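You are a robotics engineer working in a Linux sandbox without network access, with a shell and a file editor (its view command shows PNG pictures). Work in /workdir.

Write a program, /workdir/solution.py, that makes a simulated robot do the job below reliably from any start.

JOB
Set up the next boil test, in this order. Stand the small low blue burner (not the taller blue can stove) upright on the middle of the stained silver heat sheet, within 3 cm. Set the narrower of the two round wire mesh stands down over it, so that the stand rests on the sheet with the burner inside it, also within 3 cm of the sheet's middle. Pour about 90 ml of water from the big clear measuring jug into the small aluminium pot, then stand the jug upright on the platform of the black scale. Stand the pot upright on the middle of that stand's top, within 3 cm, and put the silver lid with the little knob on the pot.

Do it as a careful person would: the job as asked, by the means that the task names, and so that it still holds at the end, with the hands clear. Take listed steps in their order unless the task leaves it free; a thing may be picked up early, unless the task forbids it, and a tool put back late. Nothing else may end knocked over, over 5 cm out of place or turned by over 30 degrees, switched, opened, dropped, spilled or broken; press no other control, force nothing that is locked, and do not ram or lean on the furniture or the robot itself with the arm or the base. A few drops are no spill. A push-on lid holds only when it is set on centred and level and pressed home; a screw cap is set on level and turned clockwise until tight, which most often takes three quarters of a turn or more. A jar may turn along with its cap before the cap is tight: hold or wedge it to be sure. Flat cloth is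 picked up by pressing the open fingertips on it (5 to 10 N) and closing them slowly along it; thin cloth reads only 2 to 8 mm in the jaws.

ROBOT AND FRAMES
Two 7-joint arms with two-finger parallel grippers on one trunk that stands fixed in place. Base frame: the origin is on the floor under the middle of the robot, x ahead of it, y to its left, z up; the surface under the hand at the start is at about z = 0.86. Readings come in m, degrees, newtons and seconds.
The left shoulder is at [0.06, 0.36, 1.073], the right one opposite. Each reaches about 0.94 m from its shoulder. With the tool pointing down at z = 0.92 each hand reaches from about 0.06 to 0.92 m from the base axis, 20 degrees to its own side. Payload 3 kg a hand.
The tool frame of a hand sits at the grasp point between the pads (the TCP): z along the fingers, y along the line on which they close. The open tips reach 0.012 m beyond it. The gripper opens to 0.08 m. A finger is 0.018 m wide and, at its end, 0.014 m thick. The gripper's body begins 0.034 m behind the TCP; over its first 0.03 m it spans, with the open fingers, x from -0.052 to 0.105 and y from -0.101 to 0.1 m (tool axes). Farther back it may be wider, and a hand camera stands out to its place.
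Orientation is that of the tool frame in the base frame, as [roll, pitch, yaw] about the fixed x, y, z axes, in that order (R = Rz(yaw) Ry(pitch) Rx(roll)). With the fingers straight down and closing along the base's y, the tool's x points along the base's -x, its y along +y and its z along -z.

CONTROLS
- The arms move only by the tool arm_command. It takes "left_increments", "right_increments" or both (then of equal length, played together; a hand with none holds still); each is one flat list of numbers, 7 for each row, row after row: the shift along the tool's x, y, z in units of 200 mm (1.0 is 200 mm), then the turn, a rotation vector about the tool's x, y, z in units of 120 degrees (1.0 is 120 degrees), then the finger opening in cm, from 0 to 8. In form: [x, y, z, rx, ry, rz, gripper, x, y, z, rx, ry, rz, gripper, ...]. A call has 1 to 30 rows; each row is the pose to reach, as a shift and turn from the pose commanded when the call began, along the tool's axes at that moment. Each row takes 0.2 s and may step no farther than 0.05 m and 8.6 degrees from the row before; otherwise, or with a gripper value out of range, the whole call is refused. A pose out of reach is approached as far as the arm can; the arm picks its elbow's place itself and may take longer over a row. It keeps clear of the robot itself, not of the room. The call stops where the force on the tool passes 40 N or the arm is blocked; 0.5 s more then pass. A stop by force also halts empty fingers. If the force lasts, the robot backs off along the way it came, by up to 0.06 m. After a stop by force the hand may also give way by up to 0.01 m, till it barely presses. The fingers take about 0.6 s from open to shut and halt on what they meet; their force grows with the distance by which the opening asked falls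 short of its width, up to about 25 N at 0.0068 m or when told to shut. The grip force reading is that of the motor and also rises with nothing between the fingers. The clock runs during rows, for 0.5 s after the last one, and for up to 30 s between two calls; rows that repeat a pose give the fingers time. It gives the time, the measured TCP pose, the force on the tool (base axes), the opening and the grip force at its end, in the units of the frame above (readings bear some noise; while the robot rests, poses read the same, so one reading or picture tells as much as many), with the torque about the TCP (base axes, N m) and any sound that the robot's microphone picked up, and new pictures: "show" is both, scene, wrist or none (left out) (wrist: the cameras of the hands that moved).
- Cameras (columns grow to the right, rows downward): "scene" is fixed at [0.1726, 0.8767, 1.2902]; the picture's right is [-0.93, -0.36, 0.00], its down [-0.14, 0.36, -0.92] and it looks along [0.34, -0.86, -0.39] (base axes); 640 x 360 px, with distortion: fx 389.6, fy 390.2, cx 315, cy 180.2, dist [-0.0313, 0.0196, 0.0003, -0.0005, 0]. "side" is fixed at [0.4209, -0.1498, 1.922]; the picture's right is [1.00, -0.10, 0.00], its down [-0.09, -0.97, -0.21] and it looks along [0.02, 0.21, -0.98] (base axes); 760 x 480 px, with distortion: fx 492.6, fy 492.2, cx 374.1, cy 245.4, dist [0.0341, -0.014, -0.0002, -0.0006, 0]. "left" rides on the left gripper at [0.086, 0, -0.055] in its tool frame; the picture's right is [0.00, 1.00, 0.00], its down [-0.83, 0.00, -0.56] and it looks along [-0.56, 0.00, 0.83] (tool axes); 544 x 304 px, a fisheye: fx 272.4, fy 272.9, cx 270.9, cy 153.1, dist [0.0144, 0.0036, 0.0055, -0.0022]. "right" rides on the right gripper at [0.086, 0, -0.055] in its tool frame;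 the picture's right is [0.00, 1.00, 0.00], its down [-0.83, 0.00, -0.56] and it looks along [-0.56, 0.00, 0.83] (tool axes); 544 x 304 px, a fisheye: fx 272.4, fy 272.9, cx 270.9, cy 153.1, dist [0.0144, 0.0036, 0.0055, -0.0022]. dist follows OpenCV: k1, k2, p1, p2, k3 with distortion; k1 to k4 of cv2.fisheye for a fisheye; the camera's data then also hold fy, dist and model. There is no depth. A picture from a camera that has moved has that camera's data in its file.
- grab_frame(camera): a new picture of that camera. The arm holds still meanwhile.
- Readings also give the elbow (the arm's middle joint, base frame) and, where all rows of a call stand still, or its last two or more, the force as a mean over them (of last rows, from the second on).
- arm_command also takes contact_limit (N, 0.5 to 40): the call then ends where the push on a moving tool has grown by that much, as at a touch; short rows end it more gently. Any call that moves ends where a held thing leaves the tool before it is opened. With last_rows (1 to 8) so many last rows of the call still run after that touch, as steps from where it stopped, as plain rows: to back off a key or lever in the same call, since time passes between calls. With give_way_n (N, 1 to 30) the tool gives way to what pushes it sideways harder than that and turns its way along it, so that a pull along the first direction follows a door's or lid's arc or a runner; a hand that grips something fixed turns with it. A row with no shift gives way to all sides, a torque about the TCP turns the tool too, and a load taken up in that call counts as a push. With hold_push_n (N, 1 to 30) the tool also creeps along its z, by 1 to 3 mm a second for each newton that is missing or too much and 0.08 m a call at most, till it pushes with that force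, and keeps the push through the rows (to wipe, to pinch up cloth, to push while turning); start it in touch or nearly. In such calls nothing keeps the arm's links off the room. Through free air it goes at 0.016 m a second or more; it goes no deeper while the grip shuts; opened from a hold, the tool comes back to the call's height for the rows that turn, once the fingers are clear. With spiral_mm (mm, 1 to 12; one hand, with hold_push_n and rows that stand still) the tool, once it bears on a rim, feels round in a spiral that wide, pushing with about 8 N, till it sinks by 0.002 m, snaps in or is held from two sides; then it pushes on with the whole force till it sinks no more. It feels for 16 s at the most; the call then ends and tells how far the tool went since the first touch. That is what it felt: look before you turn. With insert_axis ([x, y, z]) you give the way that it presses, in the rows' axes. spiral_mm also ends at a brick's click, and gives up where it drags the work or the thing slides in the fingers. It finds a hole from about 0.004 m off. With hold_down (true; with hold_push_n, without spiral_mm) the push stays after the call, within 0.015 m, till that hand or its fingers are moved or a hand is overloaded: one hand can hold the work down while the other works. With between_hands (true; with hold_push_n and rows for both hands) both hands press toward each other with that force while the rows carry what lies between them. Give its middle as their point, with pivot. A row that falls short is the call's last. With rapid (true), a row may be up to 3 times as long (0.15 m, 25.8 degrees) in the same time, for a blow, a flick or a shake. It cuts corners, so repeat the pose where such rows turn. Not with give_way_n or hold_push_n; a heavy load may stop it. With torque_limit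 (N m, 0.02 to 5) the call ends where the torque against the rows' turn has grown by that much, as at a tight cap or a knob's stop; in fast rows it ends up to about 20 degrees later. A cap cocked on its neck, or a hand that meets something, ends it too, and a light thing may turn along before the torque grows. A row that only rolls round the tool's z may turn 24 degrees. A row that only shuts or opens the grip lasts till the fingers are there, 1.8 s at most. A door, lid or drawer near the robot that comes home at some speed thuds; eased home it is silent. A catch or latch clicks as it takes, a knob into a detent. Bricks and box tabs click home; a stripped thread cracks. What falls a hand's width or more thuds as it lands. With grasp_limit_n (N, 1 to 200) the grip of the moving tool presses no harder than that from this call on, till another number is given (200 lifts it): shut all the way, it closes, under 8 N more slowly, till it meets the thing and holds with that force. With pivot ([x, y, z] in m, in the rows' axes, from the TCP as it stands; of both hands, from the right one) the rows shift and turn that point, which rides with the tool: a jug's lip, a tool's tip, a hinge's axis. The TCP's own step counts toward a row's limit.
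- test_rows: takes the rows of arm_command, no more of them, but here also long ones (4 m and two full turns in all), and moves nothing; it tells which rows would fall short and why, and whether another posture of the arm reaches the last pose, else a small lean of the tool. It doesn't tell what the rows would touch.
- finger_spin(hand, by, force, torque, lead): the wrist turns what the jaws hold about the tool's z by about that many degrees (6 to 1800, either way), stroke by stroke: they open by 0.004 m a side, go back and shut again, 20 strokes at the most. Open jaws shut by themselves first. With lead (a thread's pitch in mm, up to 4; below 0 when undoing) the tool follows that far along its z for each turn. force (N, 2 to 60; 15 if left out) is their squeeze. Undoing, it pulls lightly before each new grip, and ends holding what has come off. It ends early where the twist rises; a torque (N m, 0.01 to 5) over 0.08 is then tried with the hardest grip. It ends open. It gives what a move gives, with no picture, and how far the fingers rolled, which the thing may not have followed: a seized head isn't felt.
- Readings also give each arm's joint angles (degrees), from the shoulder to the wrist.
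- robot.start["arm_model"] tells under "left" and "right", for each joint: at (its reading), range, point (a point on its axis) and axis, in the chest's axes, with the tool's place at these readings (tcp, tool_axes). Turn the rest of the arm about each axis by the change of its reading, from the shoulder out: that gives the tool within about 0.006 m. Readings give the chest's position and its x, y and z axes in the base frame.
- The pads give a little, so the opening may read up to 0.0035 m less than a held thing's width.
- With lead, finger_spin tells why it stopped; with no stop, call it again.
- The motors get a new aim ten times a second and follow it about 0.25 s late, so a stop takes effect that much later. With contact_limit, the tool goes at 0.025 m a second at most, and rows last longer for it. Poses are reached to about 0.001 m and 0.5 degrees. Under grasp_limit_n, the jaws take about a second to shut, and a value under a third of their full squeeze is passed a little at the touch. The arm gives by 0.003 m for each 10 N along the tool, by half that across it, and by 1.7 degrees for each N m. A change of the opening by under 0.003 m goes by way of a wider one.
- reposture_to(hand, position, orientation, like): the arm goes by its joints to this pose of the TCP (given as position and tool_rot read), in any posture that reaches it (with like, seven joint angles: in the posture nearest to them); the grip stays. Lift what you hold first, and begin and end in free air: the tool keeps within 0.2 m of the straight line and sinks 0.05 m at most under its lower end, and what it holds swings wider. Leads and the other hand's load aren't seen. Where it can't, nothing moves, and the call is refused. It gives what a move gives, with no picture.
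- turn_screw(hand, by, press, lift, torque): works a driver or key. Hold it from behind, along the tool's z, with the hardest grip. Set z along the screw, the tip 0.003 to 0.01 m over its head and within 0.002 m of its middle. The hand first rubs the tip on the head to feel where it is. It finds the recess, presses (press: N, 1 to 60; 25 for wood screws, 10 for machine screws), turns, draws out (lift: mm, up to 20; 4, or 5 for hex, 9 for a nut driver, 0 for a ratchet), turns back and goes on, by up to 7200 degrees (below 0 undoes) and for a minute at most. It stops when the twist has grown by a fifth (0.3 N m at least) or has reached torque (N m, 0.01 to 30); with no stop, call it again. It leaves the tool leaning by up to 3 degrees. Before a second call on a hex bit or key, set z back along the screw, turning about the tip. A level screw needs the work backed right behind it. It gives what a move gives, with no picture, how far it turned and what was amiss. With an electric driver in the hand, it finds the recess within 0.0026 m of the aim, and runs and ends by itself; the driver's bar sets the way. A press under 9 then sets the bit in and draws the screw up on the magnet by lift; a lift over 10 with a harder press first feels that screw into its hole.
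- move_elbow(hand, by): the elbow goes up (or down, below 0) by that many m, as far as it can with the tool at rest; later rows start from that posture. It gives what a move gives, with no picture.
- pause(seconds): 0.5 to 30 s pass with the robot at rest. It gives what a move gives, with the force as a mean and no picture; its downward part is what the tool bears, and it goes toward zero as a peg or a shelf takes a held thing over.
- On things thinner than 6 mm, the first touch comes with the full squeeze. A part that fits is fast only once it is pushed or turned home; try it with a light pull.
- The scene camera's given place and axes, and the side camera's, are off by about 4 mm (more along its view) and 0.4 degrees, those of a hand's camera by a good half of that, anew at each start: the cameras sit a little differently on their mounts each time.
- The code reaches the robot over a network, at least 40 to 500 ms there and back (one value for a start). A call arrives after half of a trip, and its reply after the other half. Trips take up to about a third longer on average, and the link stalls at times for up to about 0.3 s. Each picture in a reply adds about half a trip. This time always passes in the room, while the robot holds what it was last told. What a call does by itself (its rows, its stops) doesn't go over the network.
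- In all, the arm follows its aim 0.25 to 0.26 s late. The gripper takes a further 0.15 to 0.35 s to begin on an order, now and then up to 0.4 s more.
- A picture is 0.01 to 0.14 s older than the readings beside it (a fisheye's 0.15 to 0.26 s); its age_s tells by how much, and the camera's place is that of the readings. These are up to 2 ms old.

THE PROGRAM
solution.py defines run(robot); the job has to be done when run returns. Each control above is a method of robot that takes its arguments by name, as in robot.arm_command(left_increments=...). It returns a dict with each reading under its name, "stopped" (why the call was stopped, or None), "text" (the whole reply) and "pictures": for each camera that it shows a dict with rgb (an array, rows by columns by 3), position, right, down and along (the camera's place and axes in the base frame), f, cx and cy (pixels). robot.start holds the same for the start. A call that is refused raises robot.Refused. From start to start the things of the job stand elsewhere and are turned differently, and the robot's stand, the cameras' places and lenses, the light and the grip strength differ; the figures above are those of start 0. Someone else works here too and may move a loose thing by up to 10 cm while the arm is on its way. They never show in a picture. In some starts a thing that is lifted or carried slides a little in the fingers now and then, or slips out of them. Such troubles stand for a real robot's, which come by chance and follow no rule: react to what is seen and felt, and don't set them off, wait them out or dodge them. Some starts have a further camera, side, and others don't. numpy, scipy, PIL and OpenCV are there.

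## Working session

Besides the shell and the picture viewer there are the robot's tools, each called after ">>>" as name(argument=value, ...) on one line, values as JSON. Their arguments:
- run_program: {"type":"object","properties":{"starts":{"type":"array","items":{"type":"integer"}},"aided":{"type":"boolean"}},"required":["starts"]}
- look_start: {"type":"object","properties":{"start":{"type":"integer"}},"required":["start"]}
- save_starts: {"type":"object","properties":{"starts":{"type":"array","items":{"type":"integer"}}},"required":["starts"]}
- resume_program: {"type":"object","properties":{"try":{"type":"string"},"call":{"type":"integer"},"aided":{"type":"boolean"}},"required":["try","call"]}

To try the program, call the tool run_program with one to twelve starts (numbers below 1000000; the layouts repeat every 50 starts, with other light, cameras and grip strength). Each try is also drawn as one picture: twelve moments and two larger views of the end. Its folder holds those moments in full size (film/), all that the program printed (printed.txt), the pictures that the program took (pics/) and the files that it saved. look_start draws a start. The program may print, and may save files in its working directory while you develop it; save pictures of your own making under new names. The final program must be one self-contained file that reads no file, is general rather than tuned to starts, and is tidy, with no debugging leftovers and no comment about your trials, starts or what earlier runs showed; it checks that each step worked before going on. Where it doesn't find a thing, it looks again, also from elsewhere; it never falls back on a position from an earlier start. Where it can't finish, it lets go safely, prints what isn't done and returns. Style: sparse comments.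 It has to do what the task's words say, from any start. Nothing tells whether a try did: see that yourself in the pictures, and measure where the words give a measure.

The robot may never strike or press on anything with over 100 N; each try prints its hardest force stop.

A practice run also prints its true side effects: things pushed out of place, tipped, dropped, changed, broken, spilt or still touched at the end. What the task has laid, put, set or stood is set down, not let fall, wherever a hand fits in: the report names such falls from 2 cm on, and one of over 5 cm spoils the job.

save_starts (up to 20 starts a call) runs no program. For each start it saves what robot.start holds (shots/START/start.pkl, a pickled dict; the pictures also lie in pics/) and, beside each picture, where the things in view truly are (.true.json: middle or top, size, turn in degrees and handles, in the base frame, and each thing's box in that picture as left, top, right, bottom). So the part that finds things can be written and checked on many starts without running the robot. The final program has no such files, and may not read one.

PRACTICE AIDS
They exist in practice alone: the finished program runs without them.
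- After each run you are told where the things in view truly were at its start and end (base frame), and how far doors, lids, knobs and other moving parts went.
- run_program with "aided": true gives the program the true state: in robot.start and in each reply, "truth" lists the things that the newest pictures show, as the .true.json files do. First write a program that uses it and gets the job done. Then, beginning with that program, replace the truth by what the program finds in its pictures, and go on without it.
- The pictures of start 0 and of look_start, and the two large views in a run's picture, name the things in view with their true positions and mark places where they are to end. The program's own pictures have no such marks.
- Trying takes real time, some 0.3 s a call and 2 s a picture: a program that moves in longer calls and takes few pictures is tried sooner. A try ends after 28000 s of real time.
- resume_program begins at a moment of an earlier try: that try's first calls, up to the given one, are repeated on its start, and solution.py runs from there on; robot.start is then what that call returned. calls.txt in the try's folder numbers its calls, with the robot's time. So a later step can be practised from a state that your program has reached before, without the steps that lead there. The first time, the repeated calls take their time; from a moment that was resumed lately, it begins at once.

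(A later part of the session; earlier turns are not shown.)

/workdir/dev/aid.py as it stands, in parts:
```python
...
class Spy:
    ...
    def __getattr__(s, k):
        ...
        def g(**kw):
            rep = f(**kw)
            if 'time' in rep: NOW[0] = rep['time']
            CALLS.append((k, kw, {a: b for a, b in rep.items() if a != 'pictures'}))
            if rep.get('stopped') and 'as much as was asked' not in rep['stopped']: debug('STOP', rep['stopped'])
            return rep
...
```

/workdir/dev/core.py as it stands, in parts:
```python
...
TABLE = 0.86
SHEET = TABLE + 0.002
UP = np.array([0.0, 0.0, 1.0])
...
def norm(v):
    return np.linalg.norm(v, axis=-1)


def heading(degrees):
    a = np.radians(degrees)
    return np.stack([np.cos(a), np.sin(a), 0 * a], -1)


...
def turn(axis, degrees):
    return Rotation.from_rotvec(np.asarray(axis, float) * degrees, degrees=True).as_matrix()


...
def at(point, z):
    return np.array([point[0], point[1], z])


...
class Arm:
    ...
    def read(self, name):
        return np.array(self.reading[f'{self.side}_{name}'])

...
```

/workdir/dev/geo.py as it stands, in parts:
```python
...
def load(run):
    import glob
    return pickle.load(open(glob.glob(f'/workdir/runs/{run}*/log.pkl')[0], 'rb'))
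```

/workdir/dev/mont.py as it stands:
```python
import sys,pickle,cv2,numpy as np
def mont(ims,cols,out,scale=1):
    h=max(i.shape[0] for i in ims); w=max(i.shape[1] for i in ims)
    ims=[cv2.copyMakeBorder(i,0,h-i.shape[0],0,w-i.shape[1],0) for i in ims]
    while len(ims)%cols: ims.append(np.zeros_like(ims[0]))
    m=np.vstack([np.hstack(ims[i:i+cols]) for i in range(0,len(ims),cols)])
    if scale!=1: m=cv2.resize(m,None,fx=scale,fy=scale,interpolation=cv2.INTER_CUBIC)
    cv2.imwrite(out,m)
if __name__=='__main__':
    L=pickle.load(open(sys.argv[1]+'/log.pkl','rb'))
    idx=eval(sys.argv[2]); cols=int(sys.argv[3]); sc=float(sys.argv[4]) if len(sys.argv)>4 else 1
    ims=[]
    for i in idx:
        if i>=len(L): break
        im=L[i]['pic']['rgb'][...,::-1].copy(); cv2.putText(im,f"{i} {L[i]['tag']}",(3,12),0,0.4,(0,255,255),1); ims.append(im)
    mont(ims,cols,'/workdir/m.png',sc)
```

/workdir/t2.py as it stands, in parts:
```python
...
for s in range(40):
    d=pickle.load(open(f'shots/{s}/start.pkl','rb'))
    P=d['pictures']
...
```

View /workdir/m.png

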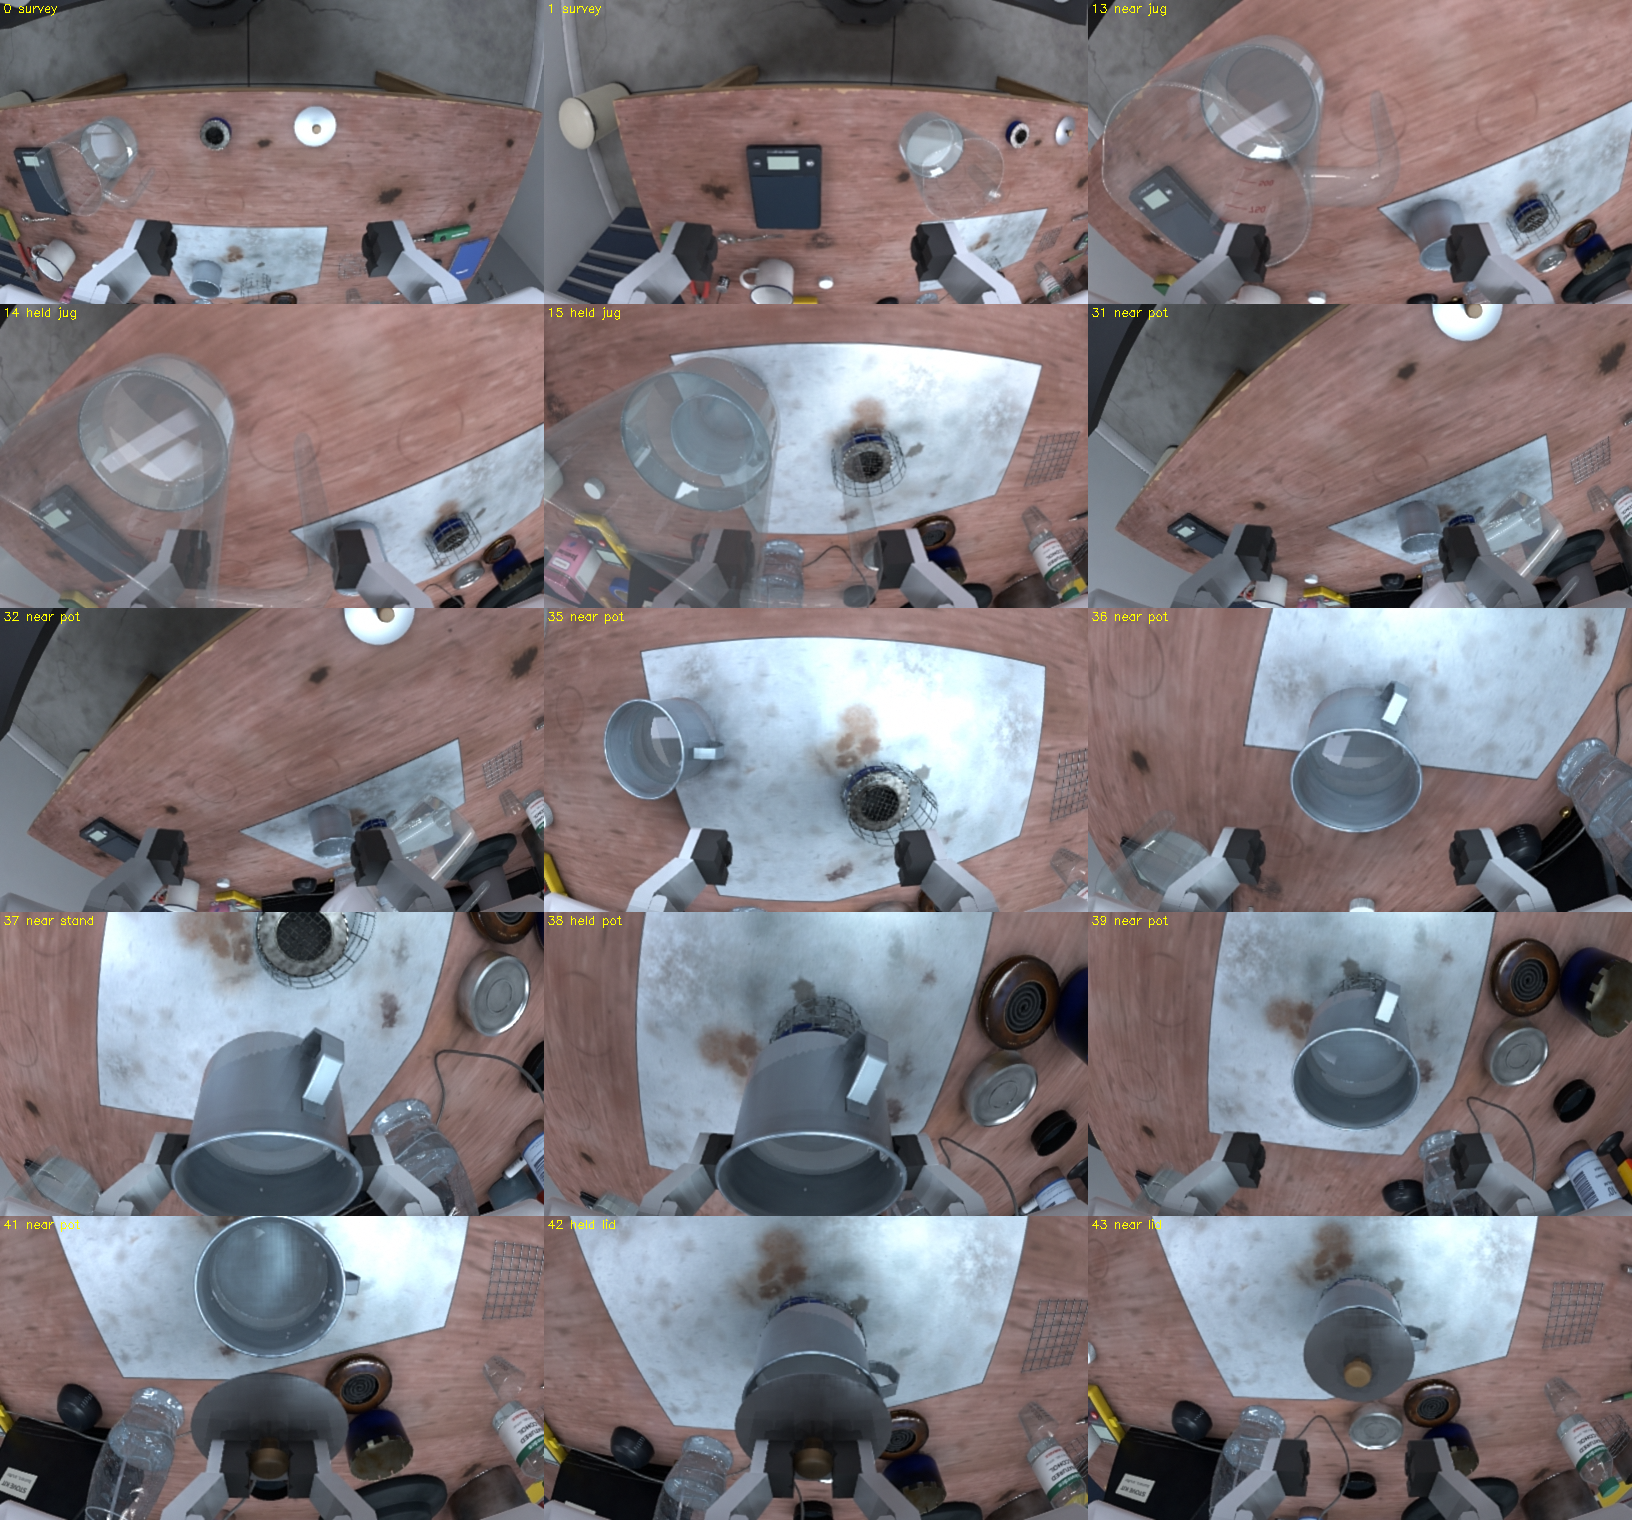

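```bash
cd /workdir; python3 - <<'E'
import sys; sys.path.insert(0,'dev')
from geo import *; from mont import mont
L=load('012')
ims=[]
for i,c in ((35,(110,140)),(36,(270,160)),(38,(270,230)),(39,(270,160)),(41,(270,75)),(43,(270,130)),(42,(270,170)),(32,(350,230))):
    im=L[i]['pic']['rgb'][...,::-1]
    x0=max(0,c[0]-100); y0=min(max(0,c[1]-75),304-150)
    ims.append(cv2.resize(im[y0:y0+150,x0:x0+200],None,fx=2.5,fy=2.5,interpolation=cv2.INTER_CUBIC))
mont(ims,3,'m.png')
print(L[43]['truth']['aluminium pot lid'],L[43]['truth']['aluminium pot'],L[42]['truth']['aluminium pot lid'], L[42]['state']['left_position'])
E
```

```text
{'name': 'aluminium pot lid', 'centre': [0.748, 0.2, 0.966], 'size': [0.067, 0.067, 0.021], 'yaw': -95.0, 'tilt': 4, 'foot_top_z': [0.953, 0.98]} {'name': 'aluminium pot', 'centre': [0.751, 0.205, 0.928], 'size': [0.068, 0.078, 0.059], 'yaw': -34.0, 'tilt': 0, 'foot_top_z': [0.898, 0.957]} {'name': 'aluminium pot lid', 'centre': [0.748, 0.201, 0.977], 'size': [0.067, 0.067, 0.021], 'yaw': -95.0, 'tilt': 0, 'foot_top_z': [0.966, 0.988]} [0.7478, 0.2011, 0.9897]
```

View /workdir/m.png

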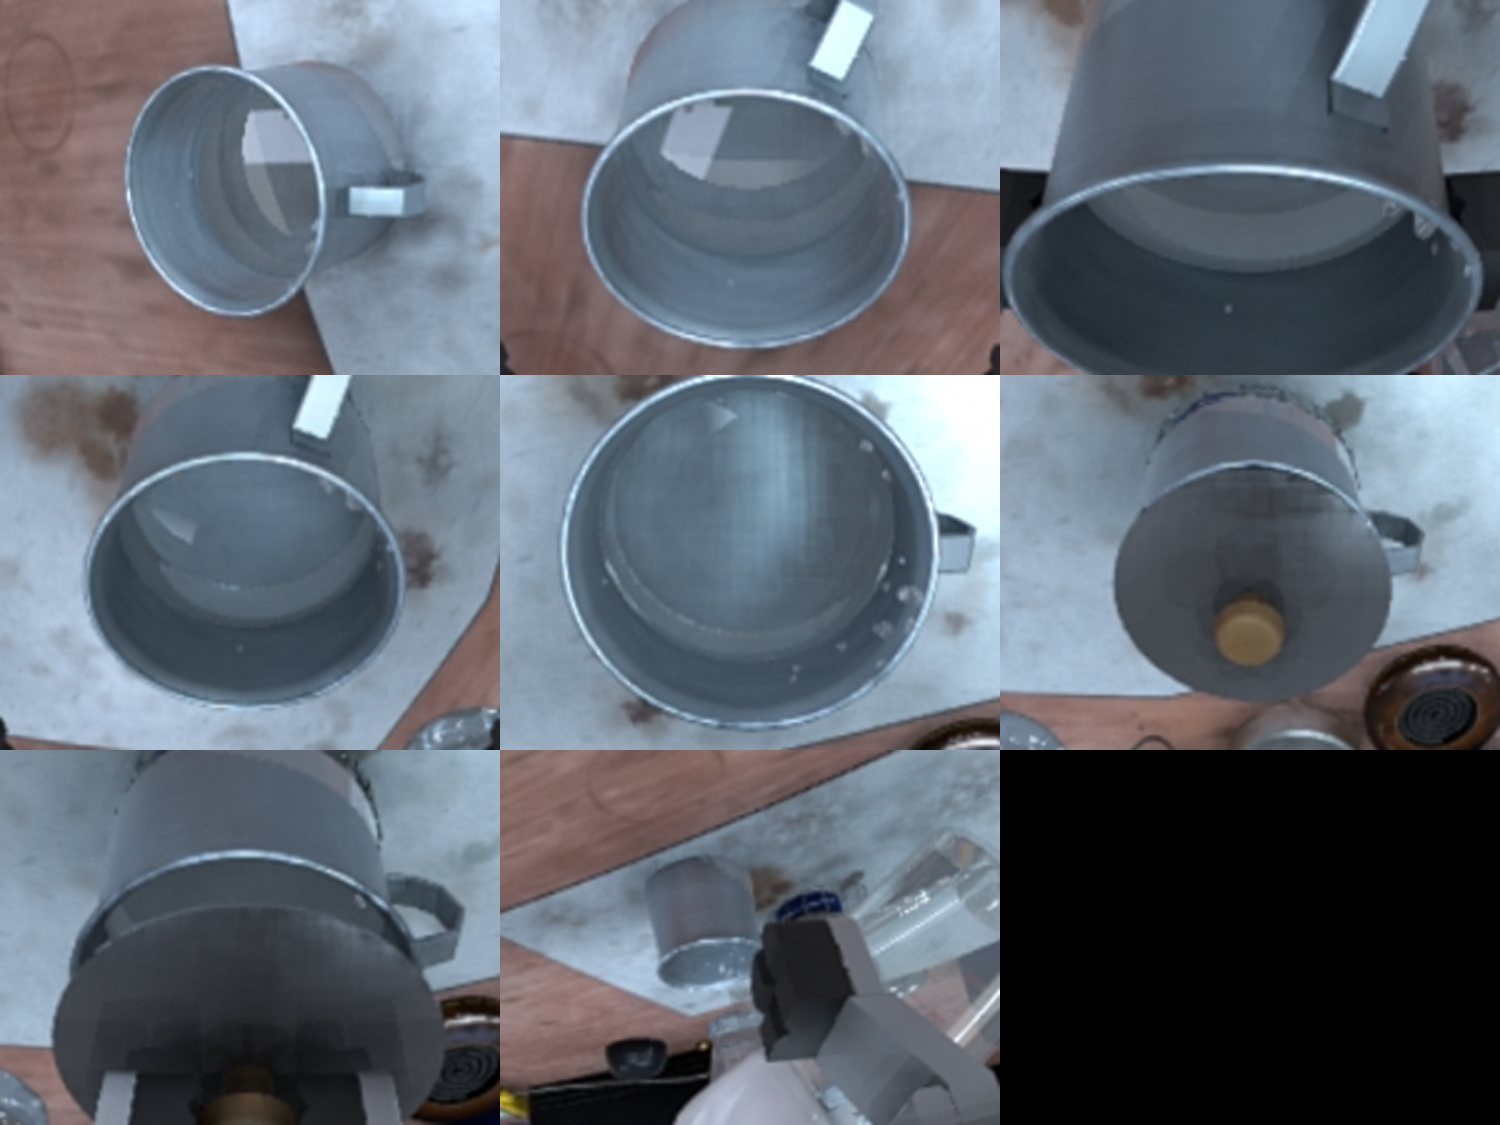

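```bash
cd /workdir; python3 - <<'E'
import sys; sys.path.insert(0,'dev')
from geo import *; from mont import mont
ims=[];st=[]
for s in range(40):
    S=pickle.load(open(f'shots/{s}/start.pkl','rb'))
    for c in ('left','right'):
        im=S['pictures'][c]['rgb'].astype(np.float32)+4
        a=np.log(im[...,0]/im[...,1]); b=np.log(im[...,2]/im[...,1])
        w=a>np.percentile(a,60)
        f=im[285:300,105:125].reshape(-1,3).mean(0)
        g=im.mean(2); n=np.median(np.abs(g-cv2.medianBlur(g,3))[w])
        st.append((s,c,np.median(a[w]),np.median(b[w]),np.median(g[w]),np.log(f[0]/f[1]),np.log(f[2]/f[1]),f.mean(),n))
A=np.array([x[2:] for x in st]); print(np.percentile(A,[0,10,50,90,100],axis=0).round(2))
pick=[]
for k in (0,1,2,6): pick+=[int(A[:,k].argmin()),int(A[:,k].argmax())]
pick+=[int((A[:,0]-A[:,3]).argmin())]
for i in pick:
    S=pickle.load(open(f'shots/{st[i][0]}/start.pkl','rb')); im=S['pictures'][st[i][1]]['rgb'][...,::-1].copy(); cv2.putText(im,str(st[i][:2]),(3,12),0,0.4,(0,255,255)); ims.append(im)
mont(ims,3,'m.png')
E
```

```text
[[ 1.6000e-01 -1.5000e-01  6.3000e+01 -1.4000e-01 -3.0000e-02  6.6760e+01
   3.3000e-01]
 [ 2.3000e-01 -1.2000e-01  9.0670e+01 -8.0000e-02  1.0000e-02  8.0140e+01
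   3.3000e-01]
 [ 2.7000e-01 -7.0000e-02  1.0667e+02 -3.0000e-02  5.0000e-02  9.2660e+01
   3.3000e-01]
 [ 3.2000e-01 -1.0000e-02  1.2067e+02  2.0000e-02  1.0000e-01  1.2104e+02
   6.7000e-01]
 [ 3.6000e-01  1.0000e-02  1.3367e+02  5.0000e-02  1.2000e-01  1.6151e+02
   1.0000e+00]]
```

View /workdir/m.png

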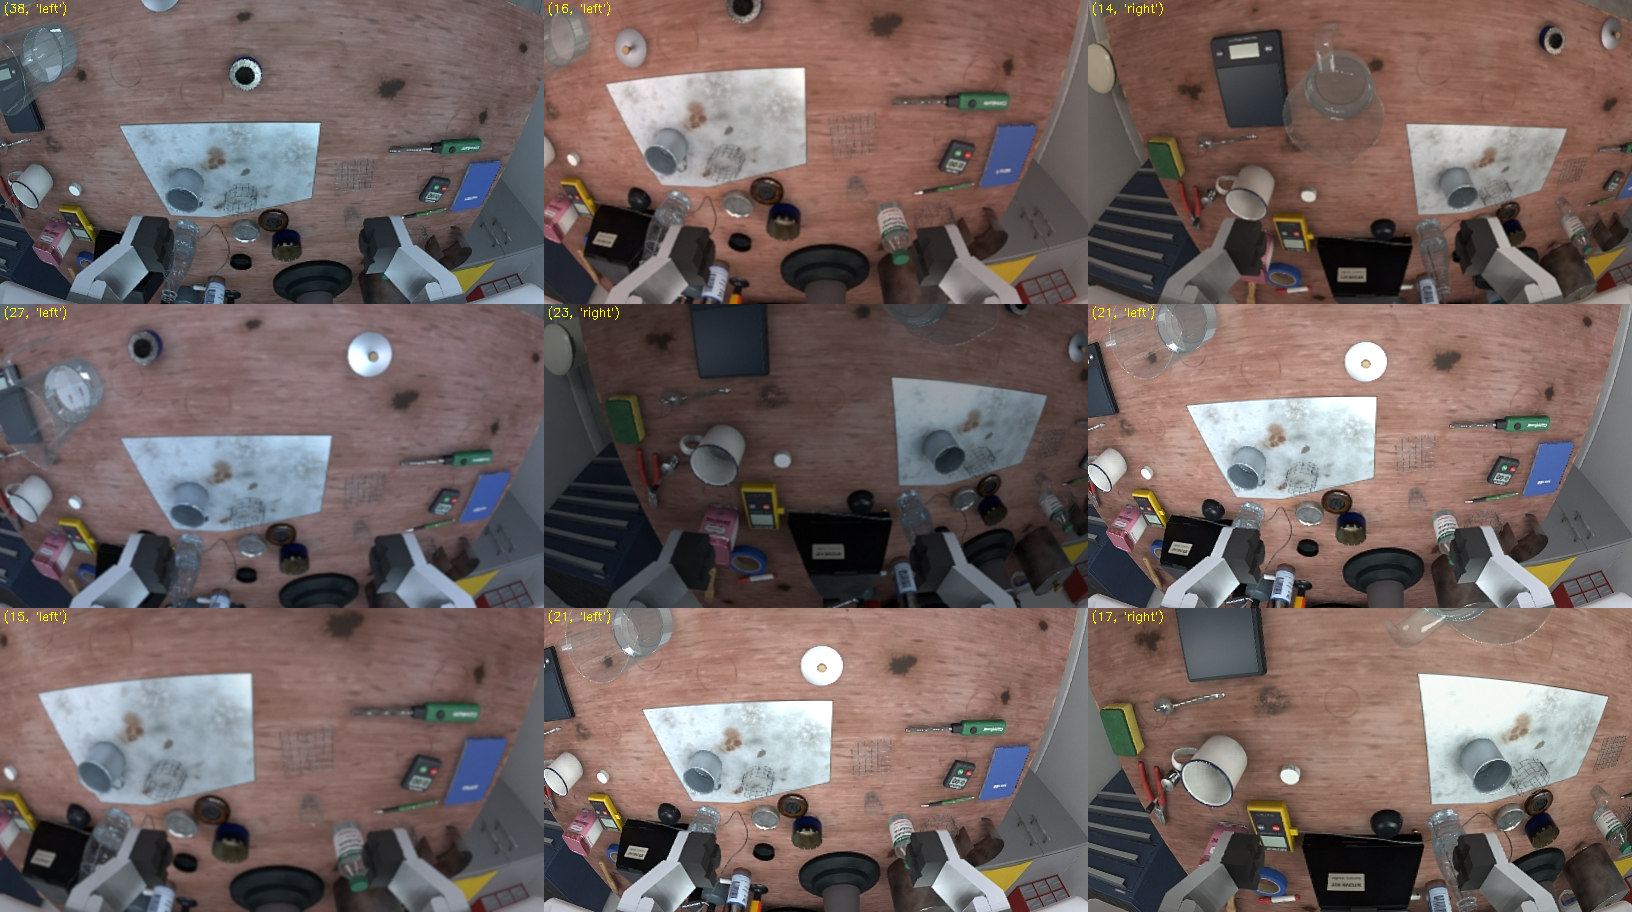

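```bash
cd /workdir/dev; cat > view.py <<'E'


# Pictures

def blur(image, sigma):
    return cv2.GaussianBlur(image, (0, 0), sigma)


def sample(image, uv):
    """Bilinear look-up of pixel positions of any shape."""
    flat = uv.reshape(-1, 2).astype(np.float32)
    padded = np.resize(flat, (-(-len(flat) // 1024) * 1024, 2)).reshape(-1, 1024, 2)
    values = cv2.remap(image, padded, None, cv2.INTER_LINEAR, borderMode=cv2.BORDER_REPLICATE)
    return values.reshape(-1, *image.shape[2:])[:len(flat)].reshape(uv.shape[:-1] + image.shape[2:])


class View:
    """A wrist camera's picture with its geometry and colour cues."""

    def __init__(self, picture, tool, opening, mount):
        self.picture, self.tool = picture, tool
        self.remount(mount)
        logs = np.log(picture['rgb'].astype(np.float32) + 12)
        red, blue = blur(logs[..., 0] - logs[..., 1], 1), blur(logs[..., 2] - logs[..., 1], 1)
        self.light = blur(logs.mean(2), 0.6)
        self.free = np.zeros(red.shape, np.uint8)
        self.free[2:-2, 2:-2] = 1
        for side in (-1, 1):
            half = opening / 2
            corners = np.array([(x, side * (half + y), z) for x in (-0.011, 0.011) for y, z in
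                                ((-0.002, 0.013), (0.015, 0.013), (-0.002, -0.006), (0.026, -0.018), (0.012, -0.034), (0.03, -0.034))])
            cv2.fillConvexPoly(self.free, cv2.convexHull(self.project(tool[0] + corners @ tool[1].T).astype(np.int32)), 0)
        self.free = self.free.astype(np.float32)
        wood = red > np.percentile(red, 80)
        self.wood_light = np.median(self.light[wood])
        self.red, self.blue = red - np.median(red[wood]), blue - np.median(blue[wood])
        self.colour = np.dstack([self.light, 2 * self.red, 2 * self.blue])

    def remount(self, mount):
        """Applies a correction (shift in m, turn in degrees) to the camera's stated place."""
        axes = np.array([self.picture[k] for k in ('right', 'down', 'along')])
        self.origin = self.picture['position'] + mount[:3] @ axes
        self.axes = turn(mount[3:], 1) @ axes

    def distort(self, theta):
        return theta * np.polyval([*self.picture['dist'][::-1], 1], theta * theta)

    def project(self, points):
        x, y, z = np.moveaxis((points - self.origin) @ self.axes.T, -1, 0)
        r = np.hypot(x, y) + 1e-9
        scale = self.distort(np.arctan2(r, z)) / r
        c = self.picture
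        return np.stack([c['cx'] + c['f'] * x * scale, c['cy'] + c['fy'] * y * scale], -1)

    def on_plane(self, uv, z):
        c = self.picture
        xy = (uv - [c['cx'], c['cy']]) / [c['f'], c['fy']]
        bent = norm(xy) + 1e-9
        theta = bent
        for _ in range(6):
            theta = theta * bent / self.distort(theta)
        rays = np.concatenate([xy * (np.sin(theta) / bent)[..., None], np.cos(theta)[..., None]], -1) @ self.axes
        return self.origin + rays * ((z - self.origin[2]) / rays[..., 2])[..., None]


def calibrate(views, height):
    """The mount correction that makes the bench's grain agree between the views; height(points) is the surface."""
    middle = np.mean([v.on_plane(np.array([v.picture['cx'], v.picture['cy']]), TABLE) for v in views], 0)
    span = np.arange(-0.25, 0.25, 0.001)
    grid = middle + np.stack(np.broadcast_arrays(span[None], span[:, None], 0.0), -1)
    maps = []
    for v in views:
        uv = v.project(grid)
        grain = sample(v.light, uv)
        grain = blur(grain, 1.2) - blur(grain, 5)
        grain /= np.sqrt(blur(grain ** 2, 10)) + 0.004
        usable = (sample(v.free, uv) > 0.99) & (norm(grid - v.origin) < 1.7 * (v.origin[2] - TABLE))
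        maps.append((np.clip(128 + 40 * grain, 0, 255).astype(np.uint8), cv2.erode(usable.astype(np.uint8), np.ones((21, 21)))))
    pairs = []
    for i, j in zip(*np.triu_indices(len(views), 1)):
        a = cv2.goodFeaturesToTrack(maps[i][0], 300, 0.05, 10, mask=maps[i][1] & maps[j][1], blockSize=13)
        if a is None:
            continue
        b, *_ = cv2.calcOpticalFlowPyrLK(maps[i][0], maps[j][0], a, None, winSize=(25, 25), maxLevel=1)
        a, b = a[:, 0], b[:, 0]
        alike = np.array([cv2.matchTemplate(*(cv2.getRectSubPix(maps[k][0], (25, 25), tuple(map(float, c))) for k, c in ((i, p), (j, q))),
                                            cv2.TM_CCOEFF_NORMED)[0, 0] for p, q in zip(a, b)])
        keep = (alike > 0.75) & (norm(a - b) < 12)
        a, b = (middle + np.pad(span[0] + 0.001 * c[keep], ((0, 0), (0, 1))) for c in (a, b))
        pairs.append((views[i], views[i].project(a), views[j], views[j].project(b), height(a)))

    def misfit(mount):
        for v in views:
            v.remount(mount)
        gaps = [(v.on_plane(p, z) - w.on_plane(q, z))[:, :2].ravel() / 0.0005 for v, p, w, q, z in pairs]
        return np.concatenate([*gaps, mount / np.repeat([0.002, 0.25], 3)])

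    mount = np.zeros(6)
    for scale in (4, 0.7):
        mount = least_squares(misfit, mount, loss='cauchy', f_scale=scale, x_scale=np.repeat([0.002, 0.25], 3)).x
    r = misfit(mount)
    calibrate.info = [len(p[1]) for p in pairs], np.median(np.abs(r)) * 0.5
    return mount
E
cat > lib.py <<'E'
import sys, pickle, glob, os
_D='/workdir/dev/'
for _f in ('core.py','view.py','fit.py'):
    if os.path.exists(_D+_f): exec(compile(open(_D+_f).read(),_f,'exec'))
from mont import mont
def load(run): return pickle.load(open(glob.glob(f'/workdir/runs/{run}*/log.pkl')[0],'rb'))
def mk(l,mount=np.zeros(6)):
    s=l['state']; h=l['cam']
    tool=(np.array(s[h+'_position']),Rotation.from_euler('xyz',s[h+'_tool_rot'],degrees=True).as_matrix())
    return View(l['pic'],tool,s[h+'_opening'],mount)
def ortho(v,c,half=0.05,res=0.0004,img=None):
    sp=np.arange(-half,half,res)
    g=np.asarray(c)+np.stack(np.broadcast_arrays(-sp[:,None],-sp[None],0.0),-1)
    return sample(v.picture['rgb'][...,::-1].copy() if img is None else img,v.project(g))
E
cd ..; python3 - <<'E'
import sys; sys.path.insert(0,'dev')
from lib import *
np.set_printoptions(precision=2,suppress=True)
L=load('012')
def height(P):
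    return np.where((P[:,0]>0.625)&(P[:,1]>0.0)&(P[:,1]<0.36)&(P[:,0]<0.84),SHEET,TABLE)
for idx in ([0,5,40],[0,5,40,16],[2,4,7,8,9],[35,36,9,2],[0,2,4,5,7,8,9,35,36,40,16,41]):
    V=[mk(L[i]) for i in idx]
    m=calibrate(V,height); print(idx,m*np.repeat([1000,1],3),sum(calibrate.info[0]),calibrate.info[1])
ims=[]
for i in (0,4,14,42):
    v=mk(L[i]); ims.append((v.picture['rgb'][...,::-1]*(0.5+0.5*v.free[...,None])).astype(np.uint8))
mont(ims,2,'m.png')
E
```

```text
[0, 5, 40] [ 0.54  0.6  -3.73  0.04 -0.16  0.38] 110 0.14923178804452028
[0, 5, 40, 16] [ 0.1   1.   -3.17 -0.05 -0.18  0.34] 424 0.13147541150532183
[2, 4, 7, 8, 9] [ 0.75  0.66 -4.08  0.11 -0.03  0.26] 306 0.18196892354743754
[35, 36, 9, 2] [ 0.93  1.36 -3.62 -0.19 -0.02  0.12] 231 0.2258923364203587
[0, 2, 4, 5, 7, 8, 9, 35, 36, 40, 16, 41] [ 0.54  0.77 -3.82  0.06 -0.11  0.21] 2038 0.31711427410824333
```

View /workdir/m.png

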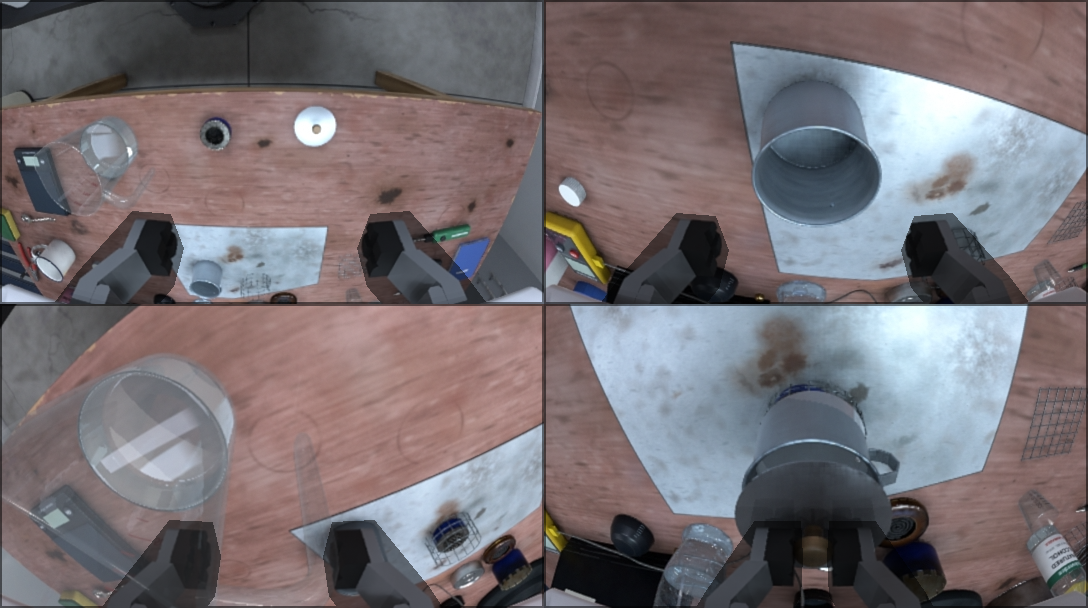

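```bash
cd /workdir; cat >> dev/lib.py <<'E'
def ring(r,z,a=None):
    a=np.arange(0,360,5.0) if a is None else np.asarray(a,float)
    return r*heading(a)+z*UP
def zoom(v,centre,half_px=80,k=4,curves=(),img=None,txt=''):
    c=v.project(np.asarray(centre)); x0=int(c[0]-half_px); y0=int(c[1]-half_px)
    M=np.array([[k,0,-k*x0],[0,k,-k*y0]],float)
    im=cv2.warpAffine(v.picture['rgb'][...,::-1].copy() if img is None else img,M,(2*half_px*k,2*half_px*k),flags=cv2.INTER_CUBIC)
    cols=[(0,255,0),(0,0,255),(255,255,0),(0,255,255),(255,0,255),(255,128,0)]
    for i,P in enumerate(curves):
        for p in (v.project(P)-[x0,y0])*k: cv2.circle(im,(int(round(p[0])),int(round(p[1]))),1,cols[i%6],-1)
    cv2.putText(im,txt,(3,12),0,0.45,(0,255,255))
    return im
E
python3 - <<'E'
import sys; sys.path.insert(0,'dev')
from lib import *
L=load('012'); m=np.array([0.00054,0.00077,-0.00382,0.06,-0.11,0.21])
ims=[]
b=np.array([0.756,0.113,0.862]); v=mk(L[2],m); ims.append(zoom(v,b+[0,0,.035],85,3,[b+ring(.033,.058),b+ring(.031,0.003)]))
b=np.array([0.43,0.164,0.86]); v=mk(L[5],m); ims.append(zoom(v,b+[0,0,.011],64,4,[b+ring(.0245,.02),b+ring(.0245,0),b+ring(.015,.022)]))
b=np.array([0.42,0.322,0.86]); v=mk(L[40],m); ims.append(zoom(v,b+[0,0,.005],64,4,[b+ring(.0335,.001),b+ring(.0075,0.021)]))
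t=L[9]['truth']['small mesh pot stand']; b=at(t['centre'],0.862); v=mk(L[9],m); Q=turn(UP,t['yaw'])
ims.append(zoom(v,b+[0,0,.018],85,3,[b+(ring(1,0)*[.0352,.0277,0]+z*UP)@Q.T for z in (0,.036)]))
t=L[11]['truth']['small mesh pot stand']; b=at(t['centre'],t['foot_top_z'][0]); v=mk(L[11],m); Q=turn(UP,t['yaw'])
ims.append(zoom(v,b+[0,0,.018],100,3,[b+(ring(1,0)*[.0352,.0277,0]+z*UP)@Q.T for z in (0,.036)]))
t=L[6]['truth']['small blue burner']; b=at(t['centre'],t['foot_top_z'][0]); v=mk(L[6],m)
ims.append(zoom(v,b+[0,0,.011],85,3,[b+ring(.0245,.02),b+ring(.0245,0),b+ring(.015,.022)]))
mont(ims,3,'m.png')
E
```

```text
(no output)
```

View /workdir/m.png

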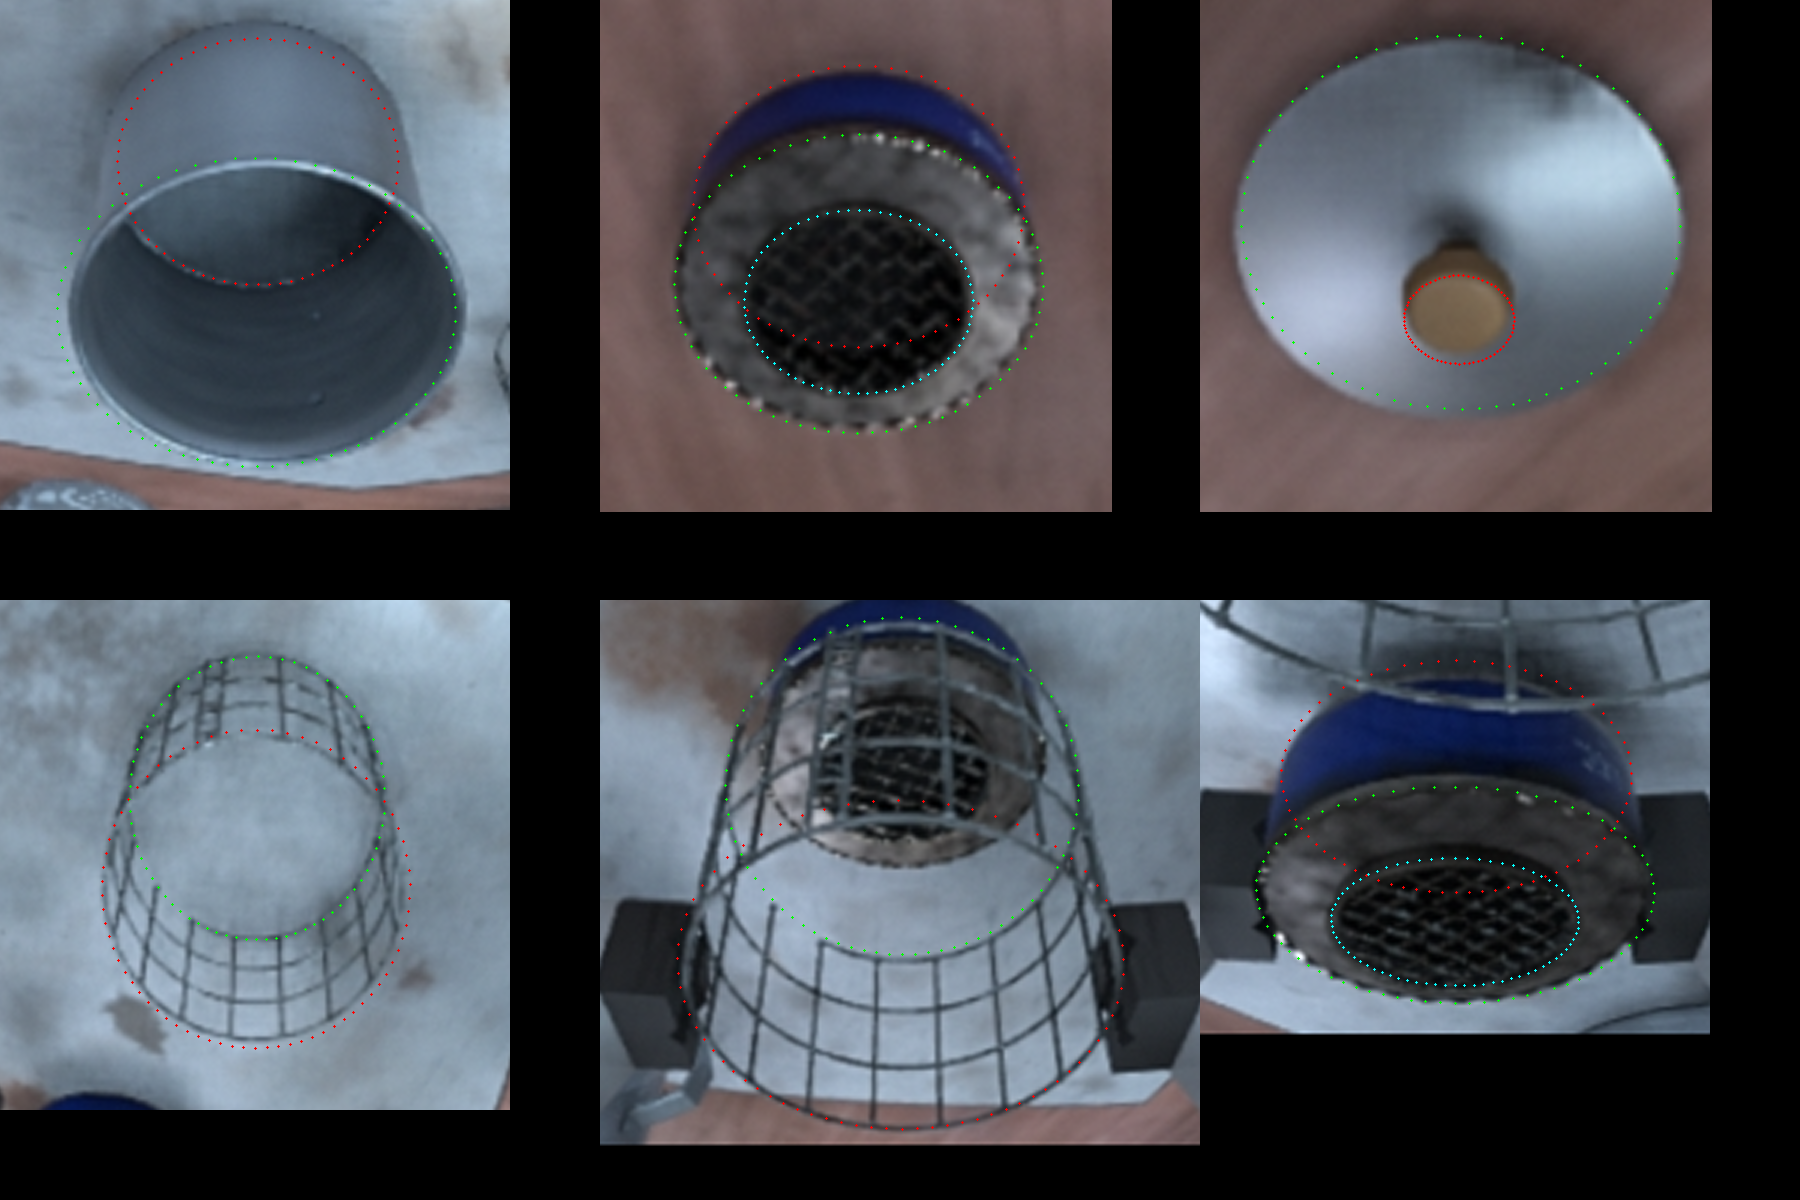

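```bash
cd /workdir; python3 - <<'E'
import sys; sys.path.insert(0,'dev')
from lib import *
np.set_printoptions(precision=4,suppress=True)
L=load('012'); m=np.array([0.00054,0.00077,-0.00382,0.06,-0.11,0.21])
def grid(im,half,res,c):
    im=im.copy()
    for k in np.arange(-0.2,0.201,0.01):
        for j in np.arange(-0.2,0.201,0.01):
            big=abs(round(k*100))%5==0 and abs(round(j*100))%5==0
            cv2.circle(im,(int(round((half-j)/res)),int(round((half-k)/res))),1 if big else 0,(0,0,255) if big else (0,255,0),-1)
    return im
c=np.array([0.745,0.185,0.862])
ims=[grid(ortho(mk(L[35],m),c,0.21,0.0006),0.21,0.0006,c)]
V=[mk(L[i]) for i in (1,13,14,34)]
mr=calibrate(V,lambda P: np.where(P[:,0]>0.625,SHEET,TABLE)); print(mr,calibrate.info)
c=np.array([0.562,-0.27,0.878])
ims.append(grid(ortho(mk(L[1],mr),c,0.14,0.0004),0.14,0.0004,c))
mont(ims,2,'m.png')
E
```

```text
[-0.0014  0.0007  0.0001  0.1331 -0.1198  0.0314] ([64, 43, 138, 107, 101, 102], np.float64(0.2468877563855179))
```

View /workdir/m.png

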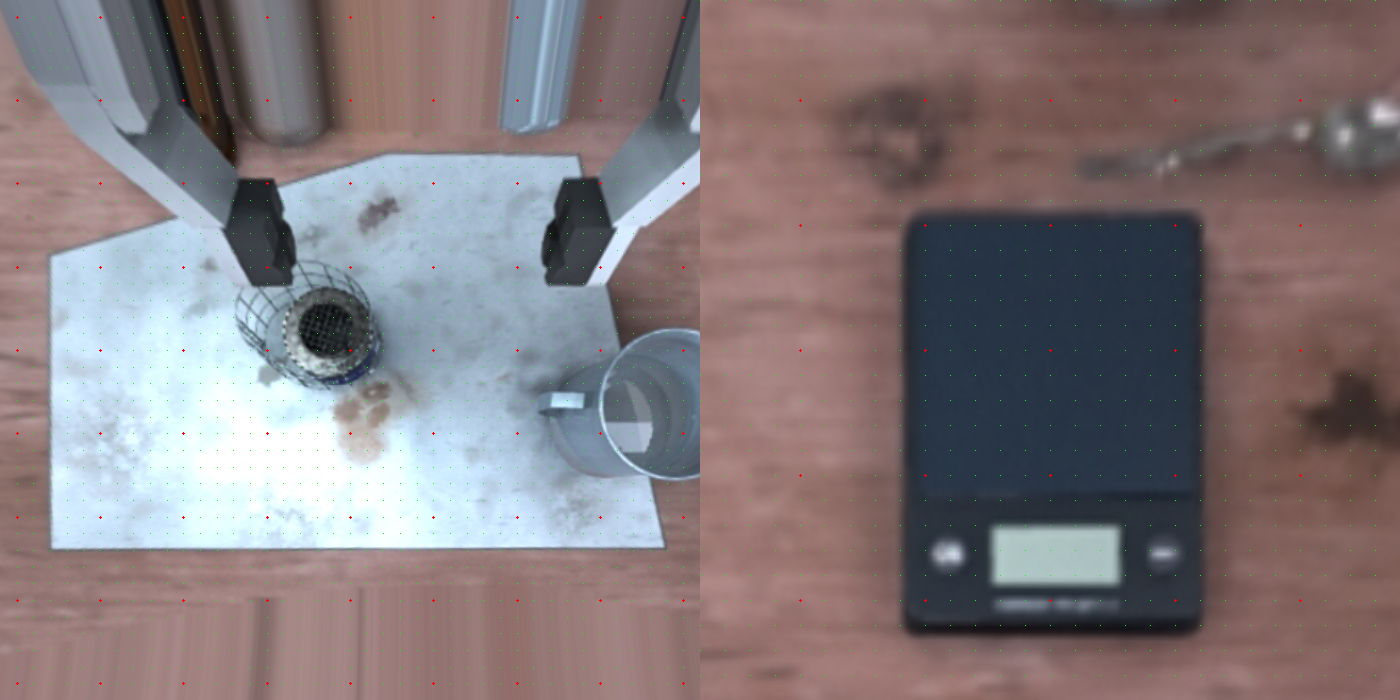

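```bash
cd /workdir; python3 - <<'E'
import sys; sys.path.insert(0,'dev')
from lib import *
L=load('012'); m=np.array([0.00054,0.00077,-0.00382,0.06,-0.11,0.21]); mr=np.array([-0.0014,0.0007,0.0001,0.1331,-0.1198,0.0314])
def curves(t):
    b=at(t['centre'],t['foot_top_z'][0])-0.0135*heading(t['yaw']); Q=turn(UP,t['yaw'])
    H=np.array([(r,s*0.0095,0.135) for r in np.arange(0.058,0.101,0.004) for s in (-1,1)]); G=np.array([(0.096,s*0.0095,z) for z in np.arange(0.03,0.13,0.005) for s in (-1,1)])
    return b,[b+ring(.048,0),b+ring(.05,.042),b+ring(.0585,.145),b+H@Q.T,b+G@Q.T,b+np.array([[-0.0725,0,0.145]])@Q.T]
ims=[]
b,C=curves(L[13]['truth']['water jug'])
v=mk(L[13],mr); ims.append(zoom(v,b+[0,0.01,.09],150,2,C))
red=cv2.cvtColor(np.clip(200+600*v.red,0,255).astype(np.uint8),cv2.COLOR_GRAY2BGR); ims.append(zoom(v,b+[0,0.01,.09],150,2,img=red))
v=mk(L[1],mr); ims.append(zoom(v,b+[0,0,.08],75,4,C))
red=cv2.cvtColor(np.clip(200+600*v.red,0,255).astype(np.uint8),cv2.COLOR_GRAY2BGR); ims.append(zoom(v,b+[0,0,.08],75,4,img=red))
L4=load('004')
for i in (8,):
    v=mk(L4[i]); b,C=curves(L4[i]['truth']['water jug']); ims.append(zoom(v,b+[0,0,.09],150,2,C))
    red=cv2.cvtColor(np.clip(200+600*v.red,0,255).astype(np.uint8),cv2.COLOR_GRAY2BGR); ims.append(zoom(v,b+[0,0,.09],150,2,img=red))
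mont(ims,3,'m.png')
E
cp m.png m2.png; python3 dev/mont.py runs/004_start0 "range(9)" 3 1
```

```text
(no output)
```

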